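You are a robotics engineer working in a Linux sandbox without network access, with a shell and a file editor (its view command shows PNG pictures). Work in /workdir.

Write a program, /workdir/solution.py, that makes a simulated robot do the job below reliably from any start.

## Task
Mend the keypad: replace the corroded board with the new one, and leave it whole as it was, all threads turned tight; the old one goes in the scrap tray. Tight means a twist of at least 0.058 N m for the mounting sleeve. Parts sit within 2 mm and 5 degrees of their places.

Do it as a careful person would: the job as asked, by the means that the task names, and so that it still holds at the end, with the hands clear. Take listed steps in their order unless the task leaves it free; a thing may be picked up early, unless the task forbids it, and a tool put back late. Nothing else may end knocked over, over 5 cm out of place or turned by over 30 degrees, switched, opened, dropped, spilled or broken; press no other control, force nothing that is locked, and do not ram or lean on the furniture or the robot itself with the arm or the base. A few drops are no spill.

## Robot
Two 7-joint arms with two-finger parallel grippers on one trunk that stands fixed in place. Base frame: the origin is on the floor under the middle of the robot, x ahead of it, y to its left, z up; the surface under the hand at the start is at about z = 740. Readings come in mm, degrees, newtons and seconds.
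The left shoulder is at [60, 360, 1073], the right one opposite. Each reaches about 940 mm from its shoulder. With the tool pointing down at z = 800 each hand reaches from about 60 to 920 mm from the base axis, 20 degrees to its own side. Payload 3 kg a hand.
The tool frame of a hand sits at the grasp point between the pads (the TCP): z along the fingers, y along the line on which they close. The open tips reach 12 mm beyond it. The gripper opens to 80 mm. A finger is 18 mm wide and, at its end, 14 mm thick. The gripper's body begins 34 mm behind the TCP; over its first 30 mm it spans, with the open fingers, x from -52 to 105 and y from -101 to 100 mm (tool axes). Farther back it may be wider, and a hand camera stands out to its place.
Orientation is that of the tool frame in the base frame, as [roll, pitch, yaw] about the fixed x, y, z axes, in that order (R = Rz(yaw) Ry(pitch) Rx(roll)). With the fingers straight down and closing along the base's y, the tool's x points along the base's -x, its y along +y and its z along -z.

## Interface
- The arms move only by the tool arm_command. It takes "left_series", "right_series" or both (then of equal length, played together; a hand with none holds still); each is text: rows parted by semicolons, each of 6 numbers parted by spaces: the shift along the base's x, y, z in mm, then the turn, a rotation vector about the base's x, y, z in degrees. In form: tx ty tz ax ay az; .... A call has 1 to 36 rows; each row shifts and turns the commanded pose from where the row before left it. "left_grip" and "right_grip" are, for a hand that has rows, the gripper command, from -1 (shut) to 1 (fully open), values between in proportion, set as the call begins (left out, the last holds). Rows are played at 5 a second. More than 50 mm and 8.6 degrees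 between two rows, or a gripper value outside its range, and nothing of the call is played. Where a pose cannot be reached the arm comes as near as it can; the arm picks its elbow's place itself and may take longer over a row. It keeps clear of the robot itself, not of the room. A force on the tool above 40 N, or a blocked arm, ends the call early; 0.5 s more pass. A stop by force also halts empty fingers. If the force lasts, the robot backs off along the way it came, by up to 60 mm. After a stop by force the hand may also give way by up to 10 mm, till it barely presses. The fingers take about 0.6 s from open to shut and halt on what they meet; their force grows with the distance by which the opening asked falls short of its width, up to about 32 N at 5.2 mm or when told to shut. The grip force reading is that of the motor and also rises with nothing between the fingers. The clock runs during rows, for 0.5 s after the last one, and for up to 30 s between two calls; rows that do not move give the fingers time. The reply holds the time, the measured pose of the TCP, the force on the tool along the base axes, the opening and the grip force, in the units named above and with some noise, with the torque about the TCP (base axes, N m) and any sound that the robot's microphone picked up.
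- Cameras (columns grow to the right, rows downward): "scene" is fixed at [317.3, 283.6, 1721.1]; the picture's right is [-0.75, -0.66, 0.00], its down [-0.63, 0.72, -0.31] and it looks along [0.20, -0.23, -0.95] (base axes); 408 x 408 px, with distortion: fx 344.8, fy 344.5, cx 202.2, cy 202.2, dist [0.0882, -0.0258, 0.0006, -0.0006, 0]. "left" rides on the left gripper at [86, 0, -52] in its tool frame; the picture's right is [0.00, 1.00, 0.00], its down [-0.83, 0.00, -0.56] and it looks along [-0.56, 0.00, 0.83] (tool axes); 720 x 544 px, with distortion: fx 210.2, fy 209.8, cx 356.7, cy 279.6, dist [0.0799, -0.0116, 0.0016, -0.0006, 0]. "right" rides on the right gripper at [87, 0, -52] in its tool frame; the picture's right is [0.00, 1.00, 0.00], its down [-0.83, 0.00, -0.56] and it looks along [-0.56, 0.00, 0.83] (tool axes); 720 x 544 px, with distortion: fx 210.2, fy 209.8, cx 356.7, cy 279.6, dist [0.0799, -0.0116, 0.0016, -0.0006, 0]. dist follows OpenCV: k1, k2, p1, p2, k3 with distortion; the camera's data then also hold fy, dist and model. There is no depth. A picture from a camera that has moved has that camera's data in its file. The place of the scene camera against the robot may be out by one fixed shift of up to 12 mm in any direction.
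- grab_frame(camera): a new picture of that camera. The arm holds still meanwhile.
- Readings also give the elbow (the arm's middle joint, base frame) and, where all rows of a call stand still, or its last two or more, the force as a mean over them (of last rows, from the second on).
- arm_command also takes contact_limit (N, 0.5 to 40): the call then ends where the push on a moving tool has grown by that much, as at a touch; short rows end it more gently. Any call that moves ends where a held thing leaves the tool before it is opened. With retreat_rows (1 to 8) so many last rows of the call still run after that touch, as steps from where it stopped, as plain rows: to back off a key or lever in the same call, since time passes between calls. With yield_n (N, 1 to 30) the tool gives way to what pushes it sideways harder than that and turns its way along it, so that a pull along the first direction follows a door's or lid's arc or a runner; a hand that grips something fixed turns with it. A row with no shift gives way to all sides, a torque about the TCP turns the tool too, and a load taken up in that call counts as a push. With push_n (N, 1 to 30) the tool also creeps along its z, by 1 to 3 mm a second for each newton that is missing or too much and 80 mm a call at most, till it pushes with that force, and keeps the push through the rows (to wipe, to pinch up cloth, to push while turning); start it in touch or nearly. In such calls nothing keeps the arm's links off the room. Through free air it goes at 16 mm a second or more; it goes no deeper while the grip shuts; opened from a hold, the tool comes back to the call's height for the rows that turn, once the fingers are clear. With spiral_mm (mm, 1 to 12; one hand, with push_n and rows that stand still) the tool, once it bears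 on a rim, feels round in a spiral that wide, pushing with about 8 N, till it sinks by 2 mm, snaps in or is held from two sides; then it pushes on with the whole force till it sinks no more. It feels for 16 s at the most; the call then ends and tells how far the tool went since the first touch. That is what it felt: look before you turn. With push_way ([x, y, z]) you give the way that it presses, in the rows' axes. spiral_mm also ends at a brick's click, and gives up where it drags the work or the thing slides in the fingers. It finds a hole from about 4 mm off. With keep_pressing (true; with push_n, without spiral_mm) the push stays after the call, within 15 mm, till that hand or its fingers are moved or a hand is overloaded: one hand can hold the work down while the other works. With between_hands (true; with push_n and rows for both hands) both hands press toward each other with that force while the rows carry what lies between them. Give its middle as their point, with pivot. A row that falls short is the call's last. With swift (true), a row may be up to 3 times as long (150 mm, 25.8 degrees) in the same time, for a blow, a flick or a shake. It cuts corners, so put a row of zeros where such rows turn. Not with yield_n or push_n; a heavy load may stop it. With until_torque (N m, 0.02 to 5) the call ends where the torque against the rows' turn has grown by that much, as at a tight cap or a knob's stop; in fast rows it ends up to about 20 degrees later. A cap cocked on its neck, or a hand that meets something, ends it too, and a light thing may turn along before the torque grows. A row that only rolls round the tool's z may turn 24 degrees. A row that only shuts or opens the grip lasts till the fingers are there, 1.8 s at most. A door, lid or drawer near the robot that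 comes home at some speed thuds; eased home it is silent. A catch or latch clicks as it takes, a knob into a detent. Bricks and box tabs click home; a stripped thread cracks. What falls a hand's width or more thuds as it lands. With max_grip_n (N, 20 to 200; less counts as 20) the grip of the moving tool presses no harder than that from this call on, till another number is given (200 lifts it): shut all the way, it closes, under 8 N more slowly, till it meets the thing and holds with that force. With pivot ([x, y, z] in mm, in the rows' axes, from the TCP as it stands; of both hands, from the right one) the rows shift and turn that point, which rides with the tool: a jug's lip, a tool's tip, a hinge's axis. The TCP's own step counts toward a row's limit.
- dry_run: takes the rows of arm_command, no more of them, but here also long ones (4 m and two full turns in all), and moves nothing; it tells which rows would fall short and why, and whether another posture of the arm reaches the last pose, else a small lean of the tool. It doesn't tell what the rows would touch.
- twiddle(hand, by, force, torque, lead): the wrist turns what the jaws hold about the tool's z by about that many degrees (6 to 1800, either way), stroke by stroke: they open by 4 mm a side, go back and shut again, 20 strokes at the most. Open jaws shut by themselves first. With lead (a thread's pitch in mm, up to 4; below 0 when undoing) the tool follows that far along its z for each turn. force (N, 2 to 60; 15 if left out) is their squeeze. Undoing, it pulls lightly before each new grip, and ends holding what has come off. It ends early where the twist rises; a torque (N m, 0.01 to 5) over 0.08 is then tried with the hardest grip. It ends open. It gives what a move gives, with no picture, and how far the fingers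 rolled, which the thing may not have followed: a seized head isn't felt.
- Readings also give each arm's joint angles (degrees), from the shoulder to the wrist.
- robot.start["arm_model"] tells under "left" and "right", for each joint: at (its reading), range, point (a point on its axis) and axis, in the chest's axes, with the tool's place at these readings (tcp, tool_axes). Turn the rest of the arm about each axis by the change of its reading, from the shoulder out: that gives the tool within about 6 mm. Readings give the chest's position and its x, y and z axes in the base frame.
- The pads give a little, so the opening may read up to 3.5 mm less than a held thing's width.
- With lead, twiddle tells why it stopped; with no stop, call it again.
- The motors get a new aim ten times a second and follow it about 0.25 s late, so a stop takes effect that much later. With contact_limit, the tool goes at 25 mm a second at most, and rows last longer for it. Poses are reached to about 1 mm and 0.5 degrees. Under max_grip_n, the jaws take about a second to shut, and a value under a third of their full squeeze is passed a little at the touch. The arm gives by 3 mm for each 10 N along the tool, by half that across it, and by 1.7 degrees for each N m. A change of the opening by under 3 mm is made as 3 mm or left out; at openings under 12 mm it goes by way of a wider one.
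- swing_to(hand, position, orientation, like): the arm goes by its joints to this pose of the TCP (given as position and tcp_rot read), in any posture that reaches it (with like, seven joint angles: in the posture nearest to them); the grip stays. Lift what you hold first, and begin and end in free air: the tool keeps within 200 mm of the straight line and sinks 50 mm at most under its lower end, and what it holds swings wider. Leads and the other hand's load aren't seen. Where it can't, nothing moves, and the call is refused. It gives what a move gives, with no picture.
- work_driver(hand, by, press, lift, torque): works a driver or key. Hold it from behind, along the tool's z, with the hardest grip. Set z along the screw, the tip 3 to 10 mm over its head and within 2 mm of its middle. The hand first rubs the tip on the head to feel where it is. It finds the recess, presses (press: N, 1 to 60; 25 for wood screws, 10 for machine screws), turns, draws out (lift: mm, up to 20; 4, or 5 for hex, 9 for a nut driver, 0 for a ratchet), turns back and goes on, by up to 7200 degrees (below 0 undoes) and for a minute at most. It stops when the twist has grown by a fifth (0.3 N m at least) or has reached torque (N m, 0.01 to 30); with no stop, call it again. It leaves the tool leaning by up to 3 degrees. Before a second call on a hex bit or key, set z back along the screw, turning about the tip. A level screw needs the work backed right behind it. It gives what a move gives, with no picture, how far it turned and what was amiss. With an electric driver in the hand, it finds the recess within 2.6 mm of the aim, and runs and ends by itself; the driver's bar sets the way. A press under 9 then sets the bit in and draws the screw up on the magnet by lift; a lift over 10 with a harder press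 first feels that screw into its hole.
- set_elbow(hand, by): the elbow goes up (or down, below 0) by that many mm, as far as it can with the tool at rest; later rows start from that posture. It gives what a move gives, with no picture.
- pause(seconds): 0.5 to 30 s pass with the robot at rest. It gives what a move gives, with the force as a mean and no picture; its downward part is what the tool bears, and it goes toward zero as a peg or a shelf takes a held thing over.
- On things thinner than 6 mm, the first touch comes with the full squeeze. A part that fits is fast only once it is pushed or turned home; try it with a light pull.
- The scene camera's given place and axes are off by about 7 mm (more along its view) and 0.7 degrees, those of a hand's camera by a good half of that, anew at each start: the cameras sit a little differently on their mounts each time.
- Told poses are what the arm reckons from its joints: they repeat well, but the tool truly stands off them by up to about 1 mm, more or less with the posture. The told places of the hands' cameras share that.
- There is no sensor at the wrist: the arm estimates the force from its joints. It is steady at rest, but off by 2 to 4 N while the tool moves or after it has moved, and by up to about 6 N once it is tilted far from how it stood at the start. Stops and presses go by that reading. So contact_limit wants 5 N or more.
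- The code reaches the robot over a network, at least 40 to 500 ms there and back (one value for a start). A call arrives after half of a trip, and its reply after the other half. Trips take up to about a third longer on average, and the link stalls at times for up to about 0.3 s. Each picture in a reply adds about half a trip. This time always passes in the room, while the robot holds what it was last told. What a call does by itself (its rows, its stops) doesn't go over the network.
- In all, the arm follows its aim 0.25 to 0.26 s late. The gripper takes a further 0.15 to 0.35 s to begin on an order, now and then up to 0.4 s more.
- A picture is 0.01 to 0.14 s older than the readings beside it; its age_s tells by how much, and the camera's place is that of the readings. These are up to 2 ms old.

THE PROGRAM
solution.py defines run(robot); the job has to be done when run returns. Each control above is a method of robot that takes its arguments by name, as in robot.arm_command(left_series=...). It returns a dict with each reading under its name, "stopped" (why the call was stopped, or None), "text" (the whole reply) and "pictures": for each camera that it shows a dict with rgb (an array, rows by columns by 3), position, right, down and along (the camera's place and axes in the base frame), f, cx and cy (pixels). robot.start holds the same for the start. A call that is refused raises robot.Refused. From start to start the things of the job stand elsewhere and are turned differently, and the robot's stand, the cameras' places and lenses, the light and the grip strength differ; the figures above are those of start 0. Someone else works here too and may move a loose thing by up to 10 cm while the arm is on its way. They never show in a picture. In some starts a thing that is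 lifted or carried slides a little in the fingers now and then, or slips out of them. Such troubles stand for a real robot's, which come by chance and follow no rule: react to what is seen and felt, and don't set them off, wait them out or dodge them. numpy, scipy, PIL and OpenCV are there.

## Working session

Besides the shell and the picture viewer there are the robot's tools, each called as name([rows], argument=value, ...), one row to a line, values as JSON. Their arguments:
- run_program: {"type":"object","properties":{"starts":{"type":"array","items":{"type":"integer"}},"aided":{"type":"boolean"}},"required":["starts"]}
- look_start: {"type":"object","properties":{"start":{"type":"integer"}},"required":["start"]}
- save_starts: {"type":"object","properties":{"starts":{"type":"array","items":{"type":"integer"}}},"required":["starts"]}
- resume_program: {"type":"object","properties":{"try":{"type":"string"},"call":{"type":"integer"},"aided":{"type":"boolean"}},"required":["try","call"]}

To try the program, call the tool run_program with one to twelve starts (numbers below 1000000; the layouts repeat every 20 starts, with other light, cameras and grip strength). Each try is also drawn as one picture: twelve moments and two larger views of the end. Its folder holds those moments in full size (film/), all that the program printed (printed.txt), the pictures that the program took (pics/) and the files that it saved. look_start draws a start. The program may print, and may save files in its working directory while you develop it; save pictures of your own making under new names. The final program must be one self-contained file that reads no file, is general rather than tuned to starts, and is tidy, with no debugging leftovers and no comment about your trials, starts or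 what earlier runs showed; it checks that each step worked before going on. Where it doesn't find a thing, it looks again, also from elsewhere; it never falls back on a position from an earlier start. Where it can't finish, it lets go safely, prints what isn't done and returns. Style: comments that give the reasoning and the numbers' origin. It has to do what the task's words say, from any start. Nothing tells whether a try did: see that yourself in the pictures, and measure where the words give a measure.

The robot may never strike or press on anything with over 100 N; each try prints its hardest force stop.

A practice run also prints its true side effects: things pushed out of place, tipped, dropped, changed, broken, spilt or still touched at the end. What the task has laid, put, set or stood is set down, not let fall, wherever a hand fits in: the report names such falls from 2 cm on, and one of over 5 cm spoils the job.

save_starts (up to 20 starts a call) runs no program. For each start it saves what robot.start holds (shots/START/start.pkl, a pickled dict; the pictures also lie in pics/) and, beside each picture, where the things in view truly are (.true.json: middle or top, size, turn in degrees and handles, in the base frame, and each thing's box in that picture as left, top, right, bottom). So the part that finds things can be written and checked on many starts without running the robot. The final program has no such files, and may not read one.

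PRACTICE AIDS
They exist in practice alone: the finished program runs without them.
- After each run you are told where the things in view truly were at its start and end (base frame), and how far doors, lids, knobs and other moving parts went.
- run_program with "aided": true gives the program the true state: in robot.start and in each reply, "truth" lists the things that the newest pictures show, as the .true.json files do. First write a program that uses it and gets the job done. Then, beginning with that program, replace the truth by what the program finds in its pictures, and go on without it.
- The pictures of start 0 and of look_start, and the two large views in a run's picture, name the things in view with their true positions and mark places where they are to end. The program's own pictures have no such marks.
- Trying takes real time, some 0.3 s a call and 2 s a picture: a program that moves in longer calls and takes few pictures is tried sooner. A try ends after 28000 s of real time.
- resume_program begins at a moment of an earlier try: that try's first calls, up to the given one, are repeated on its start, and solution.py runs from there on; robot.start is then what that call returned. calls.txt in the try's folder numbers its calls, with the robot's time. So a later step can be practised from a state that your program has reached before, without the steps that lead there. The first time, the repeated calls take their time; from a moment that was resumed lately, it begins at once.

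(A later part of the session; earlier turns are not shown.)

```bash
cd /workdir && for s in 98 11 101 82 90 7; do echo "=========== $s"; grep -n -B2 -A5 "come off" runs/050_start$s/log.txt | cut -c1-230 | head -20; done; for s in 101 82; do echo "=========== $s"; grep -n -B8 -A6 "does not lie where" runs/050_start$s/log.txt | cut -c1-260; done
```

```text
=========== 98
44-35 t59 shut<grip<fetch<park r r1 {'max_grip_n': 200, 'right_grip': -1.0} [544.9, -132.4, 790.8] y-0.7 w 14.0 g 27.8 F [-1.6, 1.0, 1.7] J [27, -1, 25] 
45-36 t127 twiddle<unscrew<_unscrew<fetch r twiddle {'hand': 'right', 'by': -1800, 'lead': -1.0, 'force': 60} [544.8, -131.9, 793.3] y-100.4 w 23.0 g 0.2 F [-0.6, -0.3, -2.2] J [-26, 48, -199] ['fingers rolled: -980.0', 'strokes: 
46:37 t145 twiddle<unscrew<_unscrew<fetch r twiddle {'hand': 'right', 'by': -1800, 'lead': -1.0, 'force': 60} [544.4, -133.0, 798.6] y-100.6 w 14.0 g 28.1 F [-0.5, -1.5, -1.1] J [-27, 49, -199] ['fingers rolled: -180.0', 'strokes:
47-38 t146 shut<unscrew<_unscrew<fetch r r1 {'max_grip_n': 200, 'right_grip': -1.0} [544.4, -132.9, 798.6] y-100.6 w 14.0 g 28.4 F [-0.7, -1.3, -1.0] J [-27, 49, -199] 
48-39 t147 move<unscrew<_unscrew<fetch r r1  [544.4, -133.2, 800.3] y-100.6 w 14.0 g 27.5 F [-1.1, 0.8, -0.5] J [-27, 49, -199] 
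49-40 look 13 unscrew<_unscrew<fetch<park r
50-   ## unscrew shares [0.87 0.97 0.97]
51-   ## FORCED put back
--
69-54 t171 move<feel<grip<fetch r r5 {'contact_limit': 7} [547.3, -131.2, 790.9] y20.8 w 21.0 g 0.0 F [-2.2, 0.3, 0.9] J [14, 10, 13] 
70-55 t172 shut<grip<fetch<park r r1 {'max_grip_n': 200, 'right_grip': -1.0} [547.5, -131.2, 791.0] y20.8 w 14.0 g 28.3 F [-1.4, -0.6, 0.0] J [14, 10, 13] 
71:56 t199 twiddle<unscrew<_unscrew<fetch r twiddle {'hand': 'right', 'by': -1800, 'lead': -1.0, 'force': 60} [544.5, -132.6, 797.4] y-89.7 w 14.0 g 27.7 F [-0.3, 0.1, -2.0] J [-30, 52, -208] ['fingers rolled: -291.0', 'strokes: 5
72-57 t200 shut<unscrew<_unscrew<fetch r r1 {'max_grip_n': 200, 'right_grip': -1.0} [544.5, -132.6, 797.4] y-89.7 w 14.0 g 27.9 F [-0.5, 0.3, -2.0] J [-30, 52, -208] 
73-58 t201 move<unscrew<_unscrew<fetch r r1  [544.6, -133.0, 799.4] y-89.7 w 14.0 g 28.5 F [-0.4, 1.0, -2.3] J [-30, 52, -208] 
74-59 look 16 unscrew<_unscrew<fetch<park r
75-   ## unscrew shares [0.98 0.99 0.69]
76-60 t203 move<feel<fetch<park r r6 {'contact_limit': 15} [544.7, -133.0, 817.6] y-89.7 w 14.0 g 28.2 F [-2.6, -1.0, 0.1] J [-32, 55, -209] 
=========== 11
41-32 t45 shut<grip<fetch<park r r1 {'max_grip_n': 200, 'right_grip': -1.0} [595.5, 18.5, 791.0] y-3.4 w 13.9 g 44.0 F [1.3, -0.7, 0.5] J [36, -1, 38] 
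42-33 t112 twiddle<unscrew<_unscrew<fetch r twiddle {'hand': 'right', 'by': -1800, 'lead': -1.0, 'force': 60} [594.9, 17.2, 793.7] y-102.8 w 22.9 g 0.0 F [-0.6, 0.6, -3.1] J [-4, 44, -194] ['fingers rolled: -980.0', 'strokes: 6']
43:34 t130 twiddle<unscrew<_unscrew<fetch r twiddle {'hand': 'right', 'by': -1800, 'lead': -1.0, 'force': 60} [595.2, 18.2, 798.7] y-102.8 w 13.9 g 43.8 F [0.7, 0.7, -1.6] J [-4, 45, -194] ['fingers rolled: -180.0', 'strokes: 2', 
44-35 t131 shut<unscrew<_unscrew<fetch r r1 {'max_grip_n': 200, 'right_grip': -1.0} [595.1, 18.2, 798.6] y-102.8 w 13.9 g 43.3 F [0.7, 0.6, -1.7] J [-4, 45, -194] 
45-36 t131 move<unscrew<_unscrew<fetch r r1  [595.3, 18.2, 801.1] y-102.8 w 13.9 g 44.5 F [-0.2, 0.7, -1.4] J [-4, 45, -194] 
46-37 look 13 unscrew<_unscrew<fetch<park r
47-   ## unscrew shares [0.92 0.9  0.53]
48-   ## FORCED put back
--
63-48 t149 move<feel<grip<fetch r r5 {'contact_limit': 7} [594.8, 18.3, 793.7] y19.4 w 20.9 g 0.0 F [0.2, 1.8, -1.9] J [30, 6, 20] 
64-49 t150 shut<grip<fetch<park r r1 {'max_grip_n': 200, 'right_grip': -1.0} [594.9, 18.2, 793.9] y19.2 w 13.9 g 44.2 F [0.7, 1.4, -1.6] J [30, 6, 20] 
65:50 t167 twiddle<unscrew<_unscrew<fetch r twiddle {'hand': 'right', 'by': -1800, 'lead': -1.0, 'force': 60} [598.1, 26.1, 800.7] y-100.7 w 13.3 g 43.9 F [0.5, 1.2, -2.6] J [-4, 47, -196] ['fingers rolled: -241.0', 'strokes: 3', 
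66-51 t168 shut<unscrew<_unscrew<fetch r r1 {'max_grip_n': 200, 'right_grip': -1.0} [598.1, 26.1, 800.6] y-100.7 w 13.3 g 44.0 F [0.3, 1.2, -2.6] J [-4, 47, -196] 
67-52 t169 move<unscrew<_unscrew<fetch r r1  [598.2, 26.0, 802.5] y-100.7 w 13.3 g 44.1 F [-0.5, 2.1, -2.8] J [-5, 47, -196] 
68-53 look 16 unscrew<_unscrew<fetch<park r
69-   ## unscrew shares [0.93 0.92 0.6 ]
70-54 t171 move<feel<fetch<park r r5 {'contact_limit': 15} [598.0, 25.5, 817.1] y-100.7 w 13.3 g 44.0 F [-0.4, 1.6, -2.3] J [-5, 48, -196] 
=========== 101
44-35 t52 shut<grip<fetch<park r r1 {'max_grip_n': 200, 'right_grip': -1.0} [595.0, -81.9, 789.7] y6.2 w 14.6 g 41.7 F [0.2, -2.3, 1.0] J [22, 5, 25] 
45-36 t120 twiddle<unscrew<_unscrew<fetch r twiddle {'hand': 'right', 'by': -1800, 'lead': -1.0, 'force': 60} [594.2, -82.1, 792.7] y-103.9 w 23.9 g 0.1 F [2.1, -0.7, -1.0] J [-18, 46, -197] ['fingers rolled: -970.0', 'strokes: 6'
46:37 t138 twiddle<unscrew<_unscrew<fetch r twiddle {'hand': 'right', 'by': -1800, 'lead': -1.0, 'force': 60} [593.8, -82.1, 798.0] y-103.9 w 13.9 g 41.9 F [1.5, -1.7, -0.4] J [-18, 47, -197] ['fingers rolled: -180.0', 'strokes: 2
47-38 t138 shut<unscrew<_unscrew<fetch r r1 {'max_grip_n': 200, 'right_grip': -1.0} [593.8, -82.1, 798.0] y-103.9 w 13.9 g 42.2 F [1.5, -1.7, -0.3] J [-18, 47, -197] 
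48-39 t139 move<unscrew<_unscrew<fetch r r1  [594.1, -82.3, 800.5] y-103.9 w 13.9 g 42.0 F [1.9, -1.0, -1.5] J [-18, 47, -197] 
49-40 look 13 unscrew<_unscrew<fetch<park r
50-   ## unscrew shares [0.93 0.92 0.58]
51-   ## FORCED put back
--
66-52 t159 move<feel<grip<fetch r r5 {'contact_limit': 7} [594.1, -82.7, 793.3] y12.4 w 20.9 g 0.0 F [1.1, 0.1, 1.9] J [20, 7, 20] 
67-53 t161 shut<grip<fetch<park r r1 {'max_grip_n': 200, 'right_grip': -1.0} [594.3, -82.0, 793.3] y12.4 w 13.9 g 42.1 F [1.5, 2.0, 0.9] J [20, 7, 20] 
68:54 t178 twiddle<unscrew<_unscrew<fetch r twiddle {'hand': 'right', 'by': -1800, 'lead': -1.0, 'force': 60} [597.7, -74.4, 798.8] y-101.4 w 13.9 g 42.4 F [0.8, 0.1, -0.9] J [-19, 49, -199] ['fingers rolled: -241.0', 'strokes: 3'
69-55 t179 shut<unscrew<_unscrew<fetch r r1 {'max_grip_n': 200, 'right_grip': -1.0} [597.6, -74.3, 798.7] y-101.4 w 13.9 g 42.0 F [0.9, 0.1, -0.9] J [-19, 49, -199] 
70-56 t180 move<unscrew<_unscrew<fetch r r1  [597.6, -74.1, 801.0] y-101.4 w 13.9 g 41.7 F [1.2, 0.3, -2.4] J [-19, 49, -199] 
71-57 look 15 unscrew<_unscrew<fetch<park r
72-   ## unscrew shares [0.94 0.96 0.63]
73-58 t182 move<feel<fetch<park r r6 {'contact_limit': 15} [596.8, -74.0, 816.3] y-101.4 w 13.9 g 41.8 F [0.1, 0.0, 0.9] J [-20, 50, -199] 
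--
131-104 t266 shut<grip<fetch<park l r1 {'max_grip_n': 200, 'left_grip': -1.0} [592.5, 163.0, 793.4] y-24.5 w 13.8 g 41.9 F [-1.2, -2.0, -1.5] J [20, 0, -4] 
132-105 t332 twiddle<unscrew<_unscrew<fetch l twiddle {'hand': 'left', 'by': -1800, 'lead': -1.0, 'force': 60} [595.5, 161.4, 795.2] y115.9 w 22.8 g 0.2 F [0.4, 2.7, 0.7] J [44, -22, 119] ['fingers rolled: -860.0', 'strokes: 6']
=========== 82
69-54 t92 move<feel<grip<fetch r r5 {'contact_limit': 7} [546.1, 18.0, 790.1] y15.1 w 21.1 g 0.1 F [-1.1, 1.1, -0.9] J [26, 11, 31] 
70-55 t94 shut<grip<fetch<park r r1 {'max_grip_n': 200, 'right_grip': -1.0} [546.1, 18.0, 790.2] y15.1 w 14.0 g 39.5 F [-1.2, 0.9, -0.8] J [26, 11, 31] 
71:56 t160 twiddle<unscrew<_unscrew<fetch r twiddle {'hand': 'right', 'by': -1800, 'lead': -1.0, 'force': 60} [544.6, 17.5, 798.3] y-95.1 w 13.7 g 38.6 F [-0.1, 0.9, -0.3] J [-8, 49, -195] ['fingers rolled: -970.0', 'strokes: 6', 
72-57 t161 shut<unscrew<_unscrew<fetch r r1 {'max_grip_n': 200, 'right_grip': -1.0} [544.6, 17.5, 798.2] y-95.1 w 13.7 g 39.0 F [-0.2, 0.9, -0.3] J [-8, 49, -195] 
73-58 t162 move<unscrew<_unscrew<fetch r r1  [544.4, 17.4, 800.2] y-95.1 w 13.7 g 39.4 F [0.1, 0.2, -0.8] J [-8, 49, -195] 
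74-59 look 16 unscrew<_unscrew<fetch<park r
75-   ## unscrew shares [0.97 0.84 0.68]
76-60 t165 move<feel<fetch<park r r6 {'contact_limit': 15} [544.8, 16.6, 816.4] y-95.1 w 13.7 g 39.0 F [-0.1, 0.8, -1.0] J [-9, 50, -196] 
--
104-82 t199 shut<grip<fetch<park l r1 {'max_grip_n': 200, 'left_grip': -1.0} [544.8, 261.9, 790.6] y2.7 w 14.0 g 38.7 F [0.5, 0.8, 1.1] J [10, 2, 16] 
105-83 t265 twiddle<unscrew<_unscrew<fetch l twiddle {'hand': 'left', 'by': -1800, 'lead': -1.0, 'force': 60} [544.6, 262.0, 793.8] y132.9 w 23.8 g 0.1 F [-0.4, -1.4, -0.2] J [48, -32, 119] ['fingers rolled: -850.0', 'strokes: 6']
106:84 t311 twiddle<unscrew<_unscrew<fetch l twiddle {'hand': 'left', 'by': -1800, 'lead': -1.0, 'force': 60} [544.8, 262.6, 800.4] y132.9 w 14.0 g 38.7 F [0.9, -0.1, -0.2] J [54, -38, 116] ['fingers rolled: -540.0', 'strokes: 4',
107-85 t312 shut<unscrew<_unscrew<fetch l r1 {'max_grip_n': 200, 'left_grip': -1.0} [544.9, 262.6, 800.4] y132.9 w 14.0 g 38.7 F [1.0, -0.1, -0.2] J [54, -38, 116] 
108-86 t313 move<unscrew<_unscrew<fetch l r1  [544.8, 262.8, 802.1] y132.9 w 14.0 g 38.9 F [1.0, -0.2, -0.3] J [56, -40, 115] 
109-87 look 22 unscrew<_unscrew<fetch<park l
110-   ## unscrew shares [0.87 0.94 0.94]
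111-   ## FORCED put back
--
126-99 t331 shut<grip<fetch<park l r1 {'max_grip_n': 200, 'left_grip': -1.0} [544.2, 261.6, 793.9] y13.0 w 13.7 g 39.0 F [0.2, -0.7, 1.4] J [47, -30, 0] 
127-100 t402 twiddle<unscrew<_unscrew<fetch l twiddle {'hand': 'left', 'by': -1800, 'lead': -1.0, 'force': 60} [539.4, 268.4, 797.8] y134.3 w 23.4 g 0.0 F [0.5, -2.1, 0.3] J [49, -34, 118] ['fingers rolled: -841.0', 'strokes: 7']
=========== 90
66-51 t87 move<feel<grip<fetch r r5 {'contact_limit': 7} [496.1, -131.5, 790.3] y24.0 w 20.9 g 0.1 F [0.6, -1.4, 1.4] J [13, 12, 14] 
67-52 t88 shut<grip<fetch<park r r1 {'max_grip_n': 200, 'right_grip': -1.0} [496.2, -131.7, 790.3] y24.0 w 13.7 g 38.8 F [1.0, -1.7, 1.2] J [13, 12, 14] 
68:53 t139 twiddle<unscrew<_unscrew<fetch r twiddle {'hand': 'right', 'by': -1800, 'lead': -1.0, 'force': 60} [494.5, -131.9, 796.9] y-95.5 w 13.7 g 38.5 F [0.0, -2.4, -1.4] J [-30, 52, -198] ['fingers rolled: -780.0', 'strokes: 5
69-54 t140 shut<unscrew<_unscrew<fetch r r1 {'max_grip_n': 200, 'right_grip': -1.0} [494.5, -131.9, 796.8] y-95.5 w 13.7 g 38.9 F [0.0, -2.3, -1.4] J [-30, 52, -198] 
70-55 t141 move<unscrew<_unscrew<fetch r r1  [494.6, -132.1, 798.6] y-95.6 w 13.7 g 39.0 F [0.7, -2.0, -1.2] J [-30, 52, -198] 
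71-56 look 16 unscrew<_unscrew<fetch<park r
72-   ## unscrew shares [0.93 0.92 0.77]
73-57 t143 move<feel<fetch<park r r6 {'contact_limit': 15} [494.5, -132.5, 817.3] y-95.5 w 13.7 g 38.7 F [-0.1, -0.3, -1.1] J [-33, 56, -200] 
--
101-79 t172 shut<grip<fetch<park l r1 {'max_grip_n': 200, 'left_grip': -1.0} [494.5, 112.1, 790.1] y3.6 w 14.0 g 39.6 F [-0.2, 0.3, 1.0] J [25, 4, 37] 
102-80 t238 twiddle<unscrew<_unscrew<fetch l twiddle {'hand': 'left', 'by': -1800, 'lead': -1.0, 'force': 60} [495.4, 112.2, 792.6] y113.6 w 23.0 g 0.1 F [0.0, -0.3, 0.0] J [64, -30, 119] ['fingers rolled: -830.0', 'strokes: 6']
103:81 t270 twiddle<unscrew<_unscrew<fetch l twiddle {'hand': 'left', 'by': -1800, 'lead': -1.0, 'force': 60} [493.9, 112.8, 798.8] y114.0 w 14.0 g 39.3 F [0.3, -0.7, -1.4] J [72, -37, 116] ['fingers rolled: -360.0', 'strokes: 3',
104-82 t271 shut<unscrew<_unscrew<fetch l r1 {'max_grip_n': 200, 'left_grip': -1.0} [493.9, 112.8, 798.8] y114.1 w 14.0 g 38.5 F [0.4, -0.6, -1.3] J [72, -37, 116] 
105-83 t272 move<unscrew<_unscrew<fetch l r1  [493.8, 113.0, 801.2] y114.1 w 14.0 g 39.0 F [0.7, -0.1, -0.2] J [74, -39, 115] 
106-84 look 22 unscrew<_unscrew<fetch<park l
107-   ## unscrew shares [0.84 0.94 0.67]
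108-   ## FORCED put back
--
121-94 t284 move<feel<grip<fetch l r5 {'contact_limit': 7} [493.7, 113.0, 793.9] y-0.7 w 20.9 g 0.0 F [0.6, -1.3, 0.9] J [65, -31, 5] 
122-95 t285 shut<grip<fetch<park l r1 {'max_grip_n': 200, 'left_grip': -1.0} [493.8, 113.0, 794.1] y-0.9 w 14.0 g 39.2 F [1.0, -1.0, 1.1] J [65, -31, 4] 
=========== 7
66-51 t94 move<feel<grip<fetch r r5 {'contact_limit': 7} [542.2, -130.4, 794.0] y-23.1 w 20.9 g 0.1 F [0.4, 2.4, 1.7] J [20, 5, 52] 
67-52 t95 shut<grip<fetch<park r r1 {'max_grip_n': 200, 'right_grip': -1.0} [542.2, -130.5, 794.0] y-23.1 w 13.9 g 28.9 F [-0.2, 2.5, 1.2] J [20, 5, 52] 
68:53 t147 twiddle<unscrew<_unscrew<fetch r twiddle {'hand': 'right', 'by': -1800, 'lead': -1.0, 'force': 60} [544.8, -131.0, 801.8] y-103.0 w 13.9 g 29.4 F [0.8, 2.6, 1.1] J [-28, 50, -196] ['fingers rolled: -820.0', 'strokes: 5'
69-54 t148 shut<unscrew<_unscrew<fetch r r1 {'max_grip_n': 200, 'right_grip': -1.0} [544.8, -130.9, 801.7] y-103.0 w 13.9 g 28.8 F [0.8, 2.6, 1.0] J [-28, 50, -196] 
70-55 t149 move<unscrew<_unscrew<fetch r r1  [545.0, -130.9, 803.8] y-103.0 w 13.9 g 29.0 F [0.8, 2.4, 1.4] J [-28, 51, -196] 
71-56 look 16 unscrew<_unscrew<fetch<park r
72-   ## unscrew shares [0.91 0.91 0.67]
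73-57 t150 move<feel<fetch<park r r5 {'contact_limit': 15} [545.2, -130.8, 817.2] y-103.0 w 13.9 g 29.1 F [0.8, 1.9, 0.9] J [-30, 53, -197] 
--
100-78 t181 shut<grip<fetch<park l r1 {'max_grip_n': 200, 'left_grip': -1.0} [543.5, 112.1, 791.0] y2.0 w 13.9 g 28.4 F [1.0, -3.2, -0.1] J [21, 5, 33] 
101-79 t247 twiddle<unscrew<_unscrew<fetch l twiddle {'hand': 'left', 'by': -1800, 'lead': -1.0, 'force': 60} [544.4, 112.8, 793.6] y111.9 w 23.0 g 0.0 F [1.2, -2.8, -1.7] J [56, -26, 119] ['fingers rolled: -830.0', 'strokes: 6']
102:80 t278 twiddle<unscrew<_unscrew<fetch l twiddle {'hand': 'left', 'by': -1800, 'lead': -1.0, 'force': 60} [543.8, 112.0, 799.5] y111.9 w 13.9 g 29.1 F [-1.0, -1.0, -2.8] J [61, -31, 116] ['fingers rolled: -360.0', 'strokes: 3'
103-81 t279 shut<unscrew<_unscrew<fetch l r1 {'max_grip_n': 200, 'left_grip': -1.0} [543.8, 112.0, 799.5] y111.9 w 13.9 g 28.8 F [-1.1, -1.0, -2.9] J [61, -31, 116] 
104-82 t280 move<unscrew<_unscrew<fetch l r1  [543.9, 112.1, 801.5] y111.9 w 13.9 g 29.1 F [-0.3, -1.4, -1.2] J [63, -33, 115] 
105-83 look 22 unscrew<_unscrew<fetch<park l
106-   ## unscrew shares [0.95 0.94 0.65]
107-   ## FORCED put back
--
122-95 t296 move<feel<grip<fetch l r5 {'contact_limit': 7} [542.4, 112.6, 794.1] y-5.9 w 20.9 g 0.0 F [-0.6, -0.7, -0.2] J [50, -21, 5] 
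123-96 t297 shut<grip<fetch<park l r1 {'max_grip_n': 200, 'left_grip': -1.0} [542.3, 112.5, 794.2] y-6.1 w 13.9 g 28.5 F [-1.0, -1.0, -0.3] J [50, -21, 5] 
=========== 101
=========== 82
```

```bash
cd /workdir && for s in 101 82 90; do echo "=========== $s"; cat runs/050_start$s/printed.txt | cut -c1-200 | head -20; done; grep -n "=====\|recognise left" runs/050_start101/log.txt | cut -c1-280; grep -n "=====\|recognise left" runs/050_start82/log.txt | cut -c1-280
```

```text
=========== 101
right sleeve: forced put back
left sleeve: the panel comes along
left sleeve: it slipped out of the fingers
left sleeve: it spins without taking the thread, so it goes on by its other end
left sleeve: it does not lie where it should
right sleeve: forced redo
The keypad is mended.
=========== 82
right sleeve: the panel comes along
left sleeve: forced put back
retainer: it slipped out of the fingers
left sleeve: it does not lie where it should
right sleeve: forced redo
The keypad is mended.
=========== 90
right sleeve: the panel comes along
left sleeve: forced put back
corroded board: it slipped out of the fingers
left sleeve: it slipped out of the fingers
left sleeve: it found no way there; nothing moved
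left sleeve: it spins without taking the thread, so it goes on by its other end
right sleeve: forced redo
The keypad is mended.
1:===== find the panel 0
31:===== take off the right sleeve 24
56:===== take off the right sleeve 44
87:===== take off the left sleeve 68
96:   ## recognise left sleeve exp [594.46 161.53 769.31] y0.06 t[-0. -0.] got [596.36 160.76 769.33] y-0.33 t[0. 0.] q0.90 T([595.0, 162.0, 784.0], 0.0, 0) [0.89 0.9  0.89 0.89 0.84 0.86 0.58 0.62 0.63 0.62 0.58 0.6 ]
115:===== take off the left sleeve 91
120:   ## recognise left sleeve exp [596.36 160.76 769.33] y-0.33 t[0. 0.] got [597.27 161.68 769.42] y-23.47 t[ 0. -0.] q0.92 T([595.0, 163.0, 785.0], 218.0, 0) [0.79 0.79 0.82 0.81 0.92 0.92 0.77 0.77 0.77 0.77 0.85 0.85]
125:   ## recognise left sleeve exp [597.27 161.68 769.42] y-23.47 t[ 0. -0.] got [594.16 162.76 772.34] y-24.49 t[-0.  0.] q0.91 T([595.0, 163.0, 785.0], 218.0, 0) [0.87 0.88 0.86 0.85 0.83 0.84 0.87 0.88 0.75 0.65 0.91 0.87]
150:   ## recognise left sleeve exp [407.64 209.7  739.77] y-0.18 t[ 0. -0.] got [408.75 209.32 739.89] y-3.24 t[ 0. -0.] q0.85 T([408.0, 210.0, 755.0], 60.0, 0) [0.85 0.83 0.85 0.85 0.83 0.82]
151:===== take off the back plate 119
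177:===== take out the retainer 139
223:===== put the corroded board in the scrap tray 177
278:===== put in the new board 220
312:===== put back the retainer 246
352:===== put back the back plate 280
384:===== screw the left sleeve tight 306
389:   ## recognise left sleeve exp [408.75 209.32 739.89] y-3.24 t[ 0. -0.] got [408.98 209.43 740.02] y-0.81 t[ 0. -0.] q0.85 T([408.0, 210.0, 755.0], 60.0, 0) [0.85 0.85 0.84 0.85 0.76 0.75]
429:===== screw the left sleeve tight 344
433:   ## recognise left sleeve exp [588.43 114.26 769.37] y5.64 t[ 0.7 -0.7] got [589.21 114.89 769.35] y6.30 t[0. 0.] q0.87 T([588.0, 115.0, 784.0], 243.0, 180) [0.87 0.85 0.87 0.86 0.87 0.87]
454:   ## recognise left sleeve exp [594.3  161.36 772.79] y0.06 t[0. 0.] got [594.87 161.6  769.5 ] y-0.95 t[0. 0.] q0.92 T([594.0, 162.0, 784.0], 240.0, 180) [0.91 0.92 0.71 0.73 0.89 0.9  0.52 0.54 0.49 0.55 0.51 0.51]
457:   ## recognise left sleeve exp [594.87 161.6  769.5 ] y-0.95 t[0. 0.] got [594.92 161.26 769.5 ] y-2.77 t[0. 0.] q0.91 T([594.0, 162.0, 784.0], 240.0, 180) [0.91 0.91 0.9  0.91 0.86 0.86 0.57 0.57 0.53 0.53 0.59 0.57]
469:   ## recognise left sleeve exp [594.92 161.26 769.49] y115.90 t[0. 0.] got [594.86 160.86 769.45] y114.99 t[0. 0.] q0.92 T([594.0, 162.0, 784.0], -4.0, 180) [0.92 0.91 0.84 0.9  0.9  0.9  0.55 0.55 0.55 0.5  0.46 0.5 ]
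515:===== screw the left sleeve tight 415
519:   ## recognise left sleeve exp [587.67 114.08 769.4 ] y32.00 t[-0.5  0.2] got [587.6  113.94 769.39] y33.21 t[-0. -0.] q0.89 T([587.0, 115.0, 784.0], -30.0, 0) [0.88 0.88 0.86 0.89 0.87 0.86]
539:   ## recognise left sleeve exp [594.44 161.37 772.7 ] y59.99 t[0. 0.] got [599.71 160.36 769.43] y63.84 t[-0. -0.] q0.91 T([594.0, 162.0, 787.0], 0.0, 0) [0.75 0.73 0.91 0.71 0.72 0.72 0.9  0.9  0.91 0.66 0.84 0.82]
541:===== screw the left sleeve tight 435
545:   ## recognise left sleeve exp [599.71 160.36 769.43] y63.84 t[-0. -0.] got [595.21 161.21 772.66] y62.08 t[0. 0.] q0.90 T([594.0, 162.0, 787.0], 0.0, 0) [0.82 0.82 0.8  0.82 0.79 0.81 0.89 0.89 0.9  0.88 0.85 0.83]
570:   ## recognise left sleeve exp [595.6  162.06 772.56] y-0.19 t[ 0. -0.] got [595.54 161.53 772.59] y-1.42 t[0. 0.] q0.92 T([595.0, 163.0, 787.0], 241.0, 0) [0.89 0.74 0.88 0.73 0.82 0.68 0.92 0.92 0.83 0.87 0.91 0.91]
574:   ## recognise left sleeve exp [595.54 161.53 772.59] y-1.42 t[0. 0.] got [596.3  161.42 772.54] y-0.05 t[0. 0.] q0.91 T([595.0, 163.0, 787.0], 241.0, 0) [0.72 0.69 0.69 0.69 0.69 0.7  0.91 0.91 0.86 0.89 0.89 0.88]
583:   ## recognise left sleeve exp [596.3  161.42 769.26] y-136.50 t[ 0. -0.] got [595.19 161.58 769.28] y-135.09 t[-0.  0.] q0.83 T([595.0, 163.0, 784.0], 225.0, 0) [0.83 0.83 0.8  0.8  0.8  0.8  0.72 0.55 0.55 0.57 0.73 0.62]
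584:===== screw the right sleeve tight 469
628:===== screw the right sleeve tight 505
1:===== find the panel 0
31:===== take off the right sleeve 24
54:===== take off the right sleeve 42
90:===== take off the left sleeve 70
99:   ## recognise left sleeve exp [545.99 262.38 769.77] y-0.10 t[-0.  0.] got [544.61 261.61 769.81] y2.45 t[0. 0.] q0.89 T([544.0, 262.0, 784.0], 0.0, 0) [0.89 0.88 0.89 0.89 0.89 0.89 0.88 0.57 0.64 0.57 0.66 0.58]
116:===== take off the left sleeve 91
121:   ## recognise left sleeve exp [544.61 261.61 769.81] y2.45 t[0. 0.] got [543.93 262.23 773.15] y12.59 t[0. 0.] q0.91 T([544.0, 263.0, 787.0], -47.0, 0) [0.76 0.56 0.76 0.76 0.7  0.68 0.9  0.89 0.91 0.91 0.82 0.82]
145:   ## recognise left sleeve exp [358.33 310.9  740.2 ] y0.02 t[0. 0.] got [359.55 310.56 740.33] y-5.26 t[0. 0.] q0.90 T([360.0, 311.0, 755.0], -61.0, 0) [0.89 0.89 0.88 0.88 0.9  0.9 ]
146:===== take off the back plate 114
172:===== take out the retainer 134
216:===== take out the retainer 171
243:===== put the corroded board in the scrap tray 191
276:===== put in the new board 216
323:===== put back the retainer 253
362:===== put back the back plate 286
396:===== screw the left sleeve tight 314
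401:   ## recognise left sleeve exp [359.55 310.56 740.33] y-5.26 t[0. 0.] got [359.58 310.72 740.47] y-4.56 t[0. 0.] q0.89 T([360.0, 311.0, 755.0], -61.0, 0) [0.87 0.89 0.89 0.89 0.88 0.8 ]
418:   ## recognise left sleeve exp [543.96 261.68 773.19] y0.03 t[0. 0.] got [548.5  261.64 770.  ] y-0.89 t[0. 0.] q0.93 T([545.0, 262.0, 787.0], -60.0, 0) [0.93 0.75 0.87 0.73 0.8  0.72 0.92 0.91 0.9  0.9  0.89 0.88]
420:===== screw the left sleeve tight 332
424:   ## recognise left sleeve exp [548.5  261.64 770.  ] y-0.89 t[0. 0.] got [544.41 262.   773.2 ] y0.50 t[ 0. -0.] q0.94 T([545.0, 262.0, 787.0], -60.0, 0) [0.9  0.91 0.88 0.86 0.82 0.82 0.94 0.93 0.9  0.91 0.88 0.89]
448:   ## recognise left sleeve exp [544.64 261.55 773.22] y-0.16 t[ 0. -0.] got [544.68 261.33 773.24] y0.88 t[0. 0.] q0.93 T([545.0, 262.0, 787.0], 120.0, 0) [0.87 0.75 0.91 0.75 0.83 0.71 0.93 0.93 0.9  0.92 0.9  0.9 ]
452:   ## recognise left sleeve exp [544.68 261.33 773.24] y0.88 t[0. 0.] got [544.59 261.13 773.25] y-0.26 t[0. 0.] q0.93 T([545.0, 262.0, 787.0], 120.0, 0) [0.91 0.72 0.87 0.75 0.81 0.72 0.93 0.92 0.9  0.9  0.89 0.89]
463:   ## recognise left sleeve exp [544.59 261.13 769.92] y-137.90 t[ 0. -0.] got [543.93 261.93 770.02] y-137.24 t[ 0. -0.] q0.89 T([544.0, 262.0, 784.0], 102.0, 0) [0.89 0.89 0.86 0.86 0.83 0.83 0.76 0.56 0.67 0.57 0.76 0.57]
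464:===== screw the right sleeve tight 367
505:===== screw the right sleeve tight 400
```

```bash
cd /workdir && sed -n 1,109p src/10_geometry.py; grep -n "calibrate \|track_panel" runs/050_start101/log.txt | cut -c1-200 | head; cat sub.py
```

```text
"""Mends the keypad: its corroded board is replaced by the new one.

The panel lies face down in a fixture. Two threaded sleeves hold its back plate
on; under the plate a push-fit retainer holds the board on two pins. So the
sleeves, the plate and the retainer are taken off and laid on the bench, the old
board goes into the scrap tray, and all goes back in reverse with the new board.

The fits are finer than the cameras' given places. So each hand's camera is first
calibrated over the panel, and every part is placed by laying its known edges on
a picture: before it is gripped, once it is held, and after it is let go. A step
that fails its check is begun afresh, from a search for its part if that is gone.
"""
from contextlib import suppress
from itertools import product

import cv2
import numpy as np
from scipy.spatial.transform import Rotation


# ---------------------------------------------------------------- geometry
# Poses are 4 x 4 matrices, lengths are mm and angles degrees.

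def pose(p=(0, 0, 0), yaw=0.0, turn=None):
    """The pose at p, turned by yaw about z or else by a rotation vector."""
    T = np.eye(4)
    vector = (0, 0, yaw) if turn is None else turn
    T[:3, :3] = Rotation.from_rotvec(vector, degrees=True).as_matrix()
    T[:3, 3] = p
    return T


inv = np.linalg.inv


def apply(T, points):
    return np.asarray(points, float) @ T[:3, :3].T + T[:3, 3]


def turn_between(A, B):
    """The rotation vector, in base axes, that takes pose A's axes to B's."""
    return Rotation.from_matrix(B[:3, :3] @ A[:3, :3].T).as_rotvec(degrees=True)


def angle_between(A, B):
    return float(np.linalg.norm(turn_between(A, B)))


def moved(step):
    """The pose made of a shift, step[:3], and a rotation vector, step[3:]."""
    return pose(step[:3], turn=step[3:])


def yaw_of(T):
    return float(np.degrees(np.arctan2(-T[0, 1], T[1, 1])))


def tilt_of(T):
    return float(np.degrees(np.arccos(np.clip(T[2, 2], -1, 1))))


def lean_of(T):
    """The rotation vector that tips the vertical onto the pose's z."""
    return tilt_of(T) * unit(np.cross((0, 0, 1), T[:3, 2]))


def raised(T, by):
    return pose((0, 0, by)) @ T


def at_height(T, z):
    return raised(T, z - T[2, 3])


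def levelled(T):
    return pose(T[:3, 3], yaw_of(T))


def apart(A, B):
    """The distance between two poses as seen from above."""
    return float(np.hypot(*(A[:2, 3] - B[:2, 3])))


def wrap(angle, period=360.0):
    return (angle + period / 2) % period - period / 2


def unit(v):
    v = np.asarray(v, float)
    return v / np.maximum(np.linalg.norm(v, axis=-1, keepdims=True), 1e-9)


def rect(x0, x1, y0, y1):
    """Outlines run anticlockwise, seen from above."""
    return np.array([(x0, y0), (x1, y0), (x1, y1), (x0, y1)], float)


def ring(x, y, radius, sides=16):
    a = np.arange(sides) * 2 * np.pi / sides
    return np.c_[x + radius * np.cos(a), y + radius * np.sin(a)]


def rounded(half_x, half_y, radius):
    points = []
    for k, (sx, sy) in enumerate(((1, 1), (-1, 1), (-1, -1), (1, -1))):
        a = np.radians(90 * k + np.linspace(0, 90, 5))
        points += list(np.c_[sx * (half_x - radius) + radius * np.cos(a),
                             sy * (half_y - radius) + radius * np.sin(a)])
    return np.array(points)
19:   ## calibrate [595.41  49.69 739.83] y-0.02 t[-0. -0.] [ 1.19 -0.08]
30:   ## calibrate [594.58  49.54 739.8 ] y0.06 t[-0. -0.] [-0.23 -0.33]
183:   ## track_panel True [594.84  49.88 740.08] y0.20 t[0. 0.] q0.97
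284:   ## track_panel True [595.18  49.12 740.16] y0.05 t[0. 0.] q0.99
305:   ## track_panel True [595.19  49.28 740.02] y0.08 t[0. 0.] q0.91
329:   ## track_panel True [594.79  49.4  739.97] y0.01 t[0. 0.] q1.00
358:   ## track_panel True [595.25  49.26 740.  ] y-0.14 t[ 0. -0.] q0.97
445:   ## track_panel True [594.23  49.36 739.99] y-0.03 t[ 0. -0.] q0.79
530:   ## track_panel True [594.29  49.37 739.9 ] y-0.08 t[ 0. -0.] q0.79
561:   ## track_panel True [595.22  50.06 739.76] y-0.20 t[ 0. -0.] q0.82
def sub(p,pairs):
    s=open(p).read()
    for a,b in pairs:
        assert s.count(a)==1,(p,a,s.count(a))
        s=s.replace(a,b)
    open(p,'w').write(s)
```

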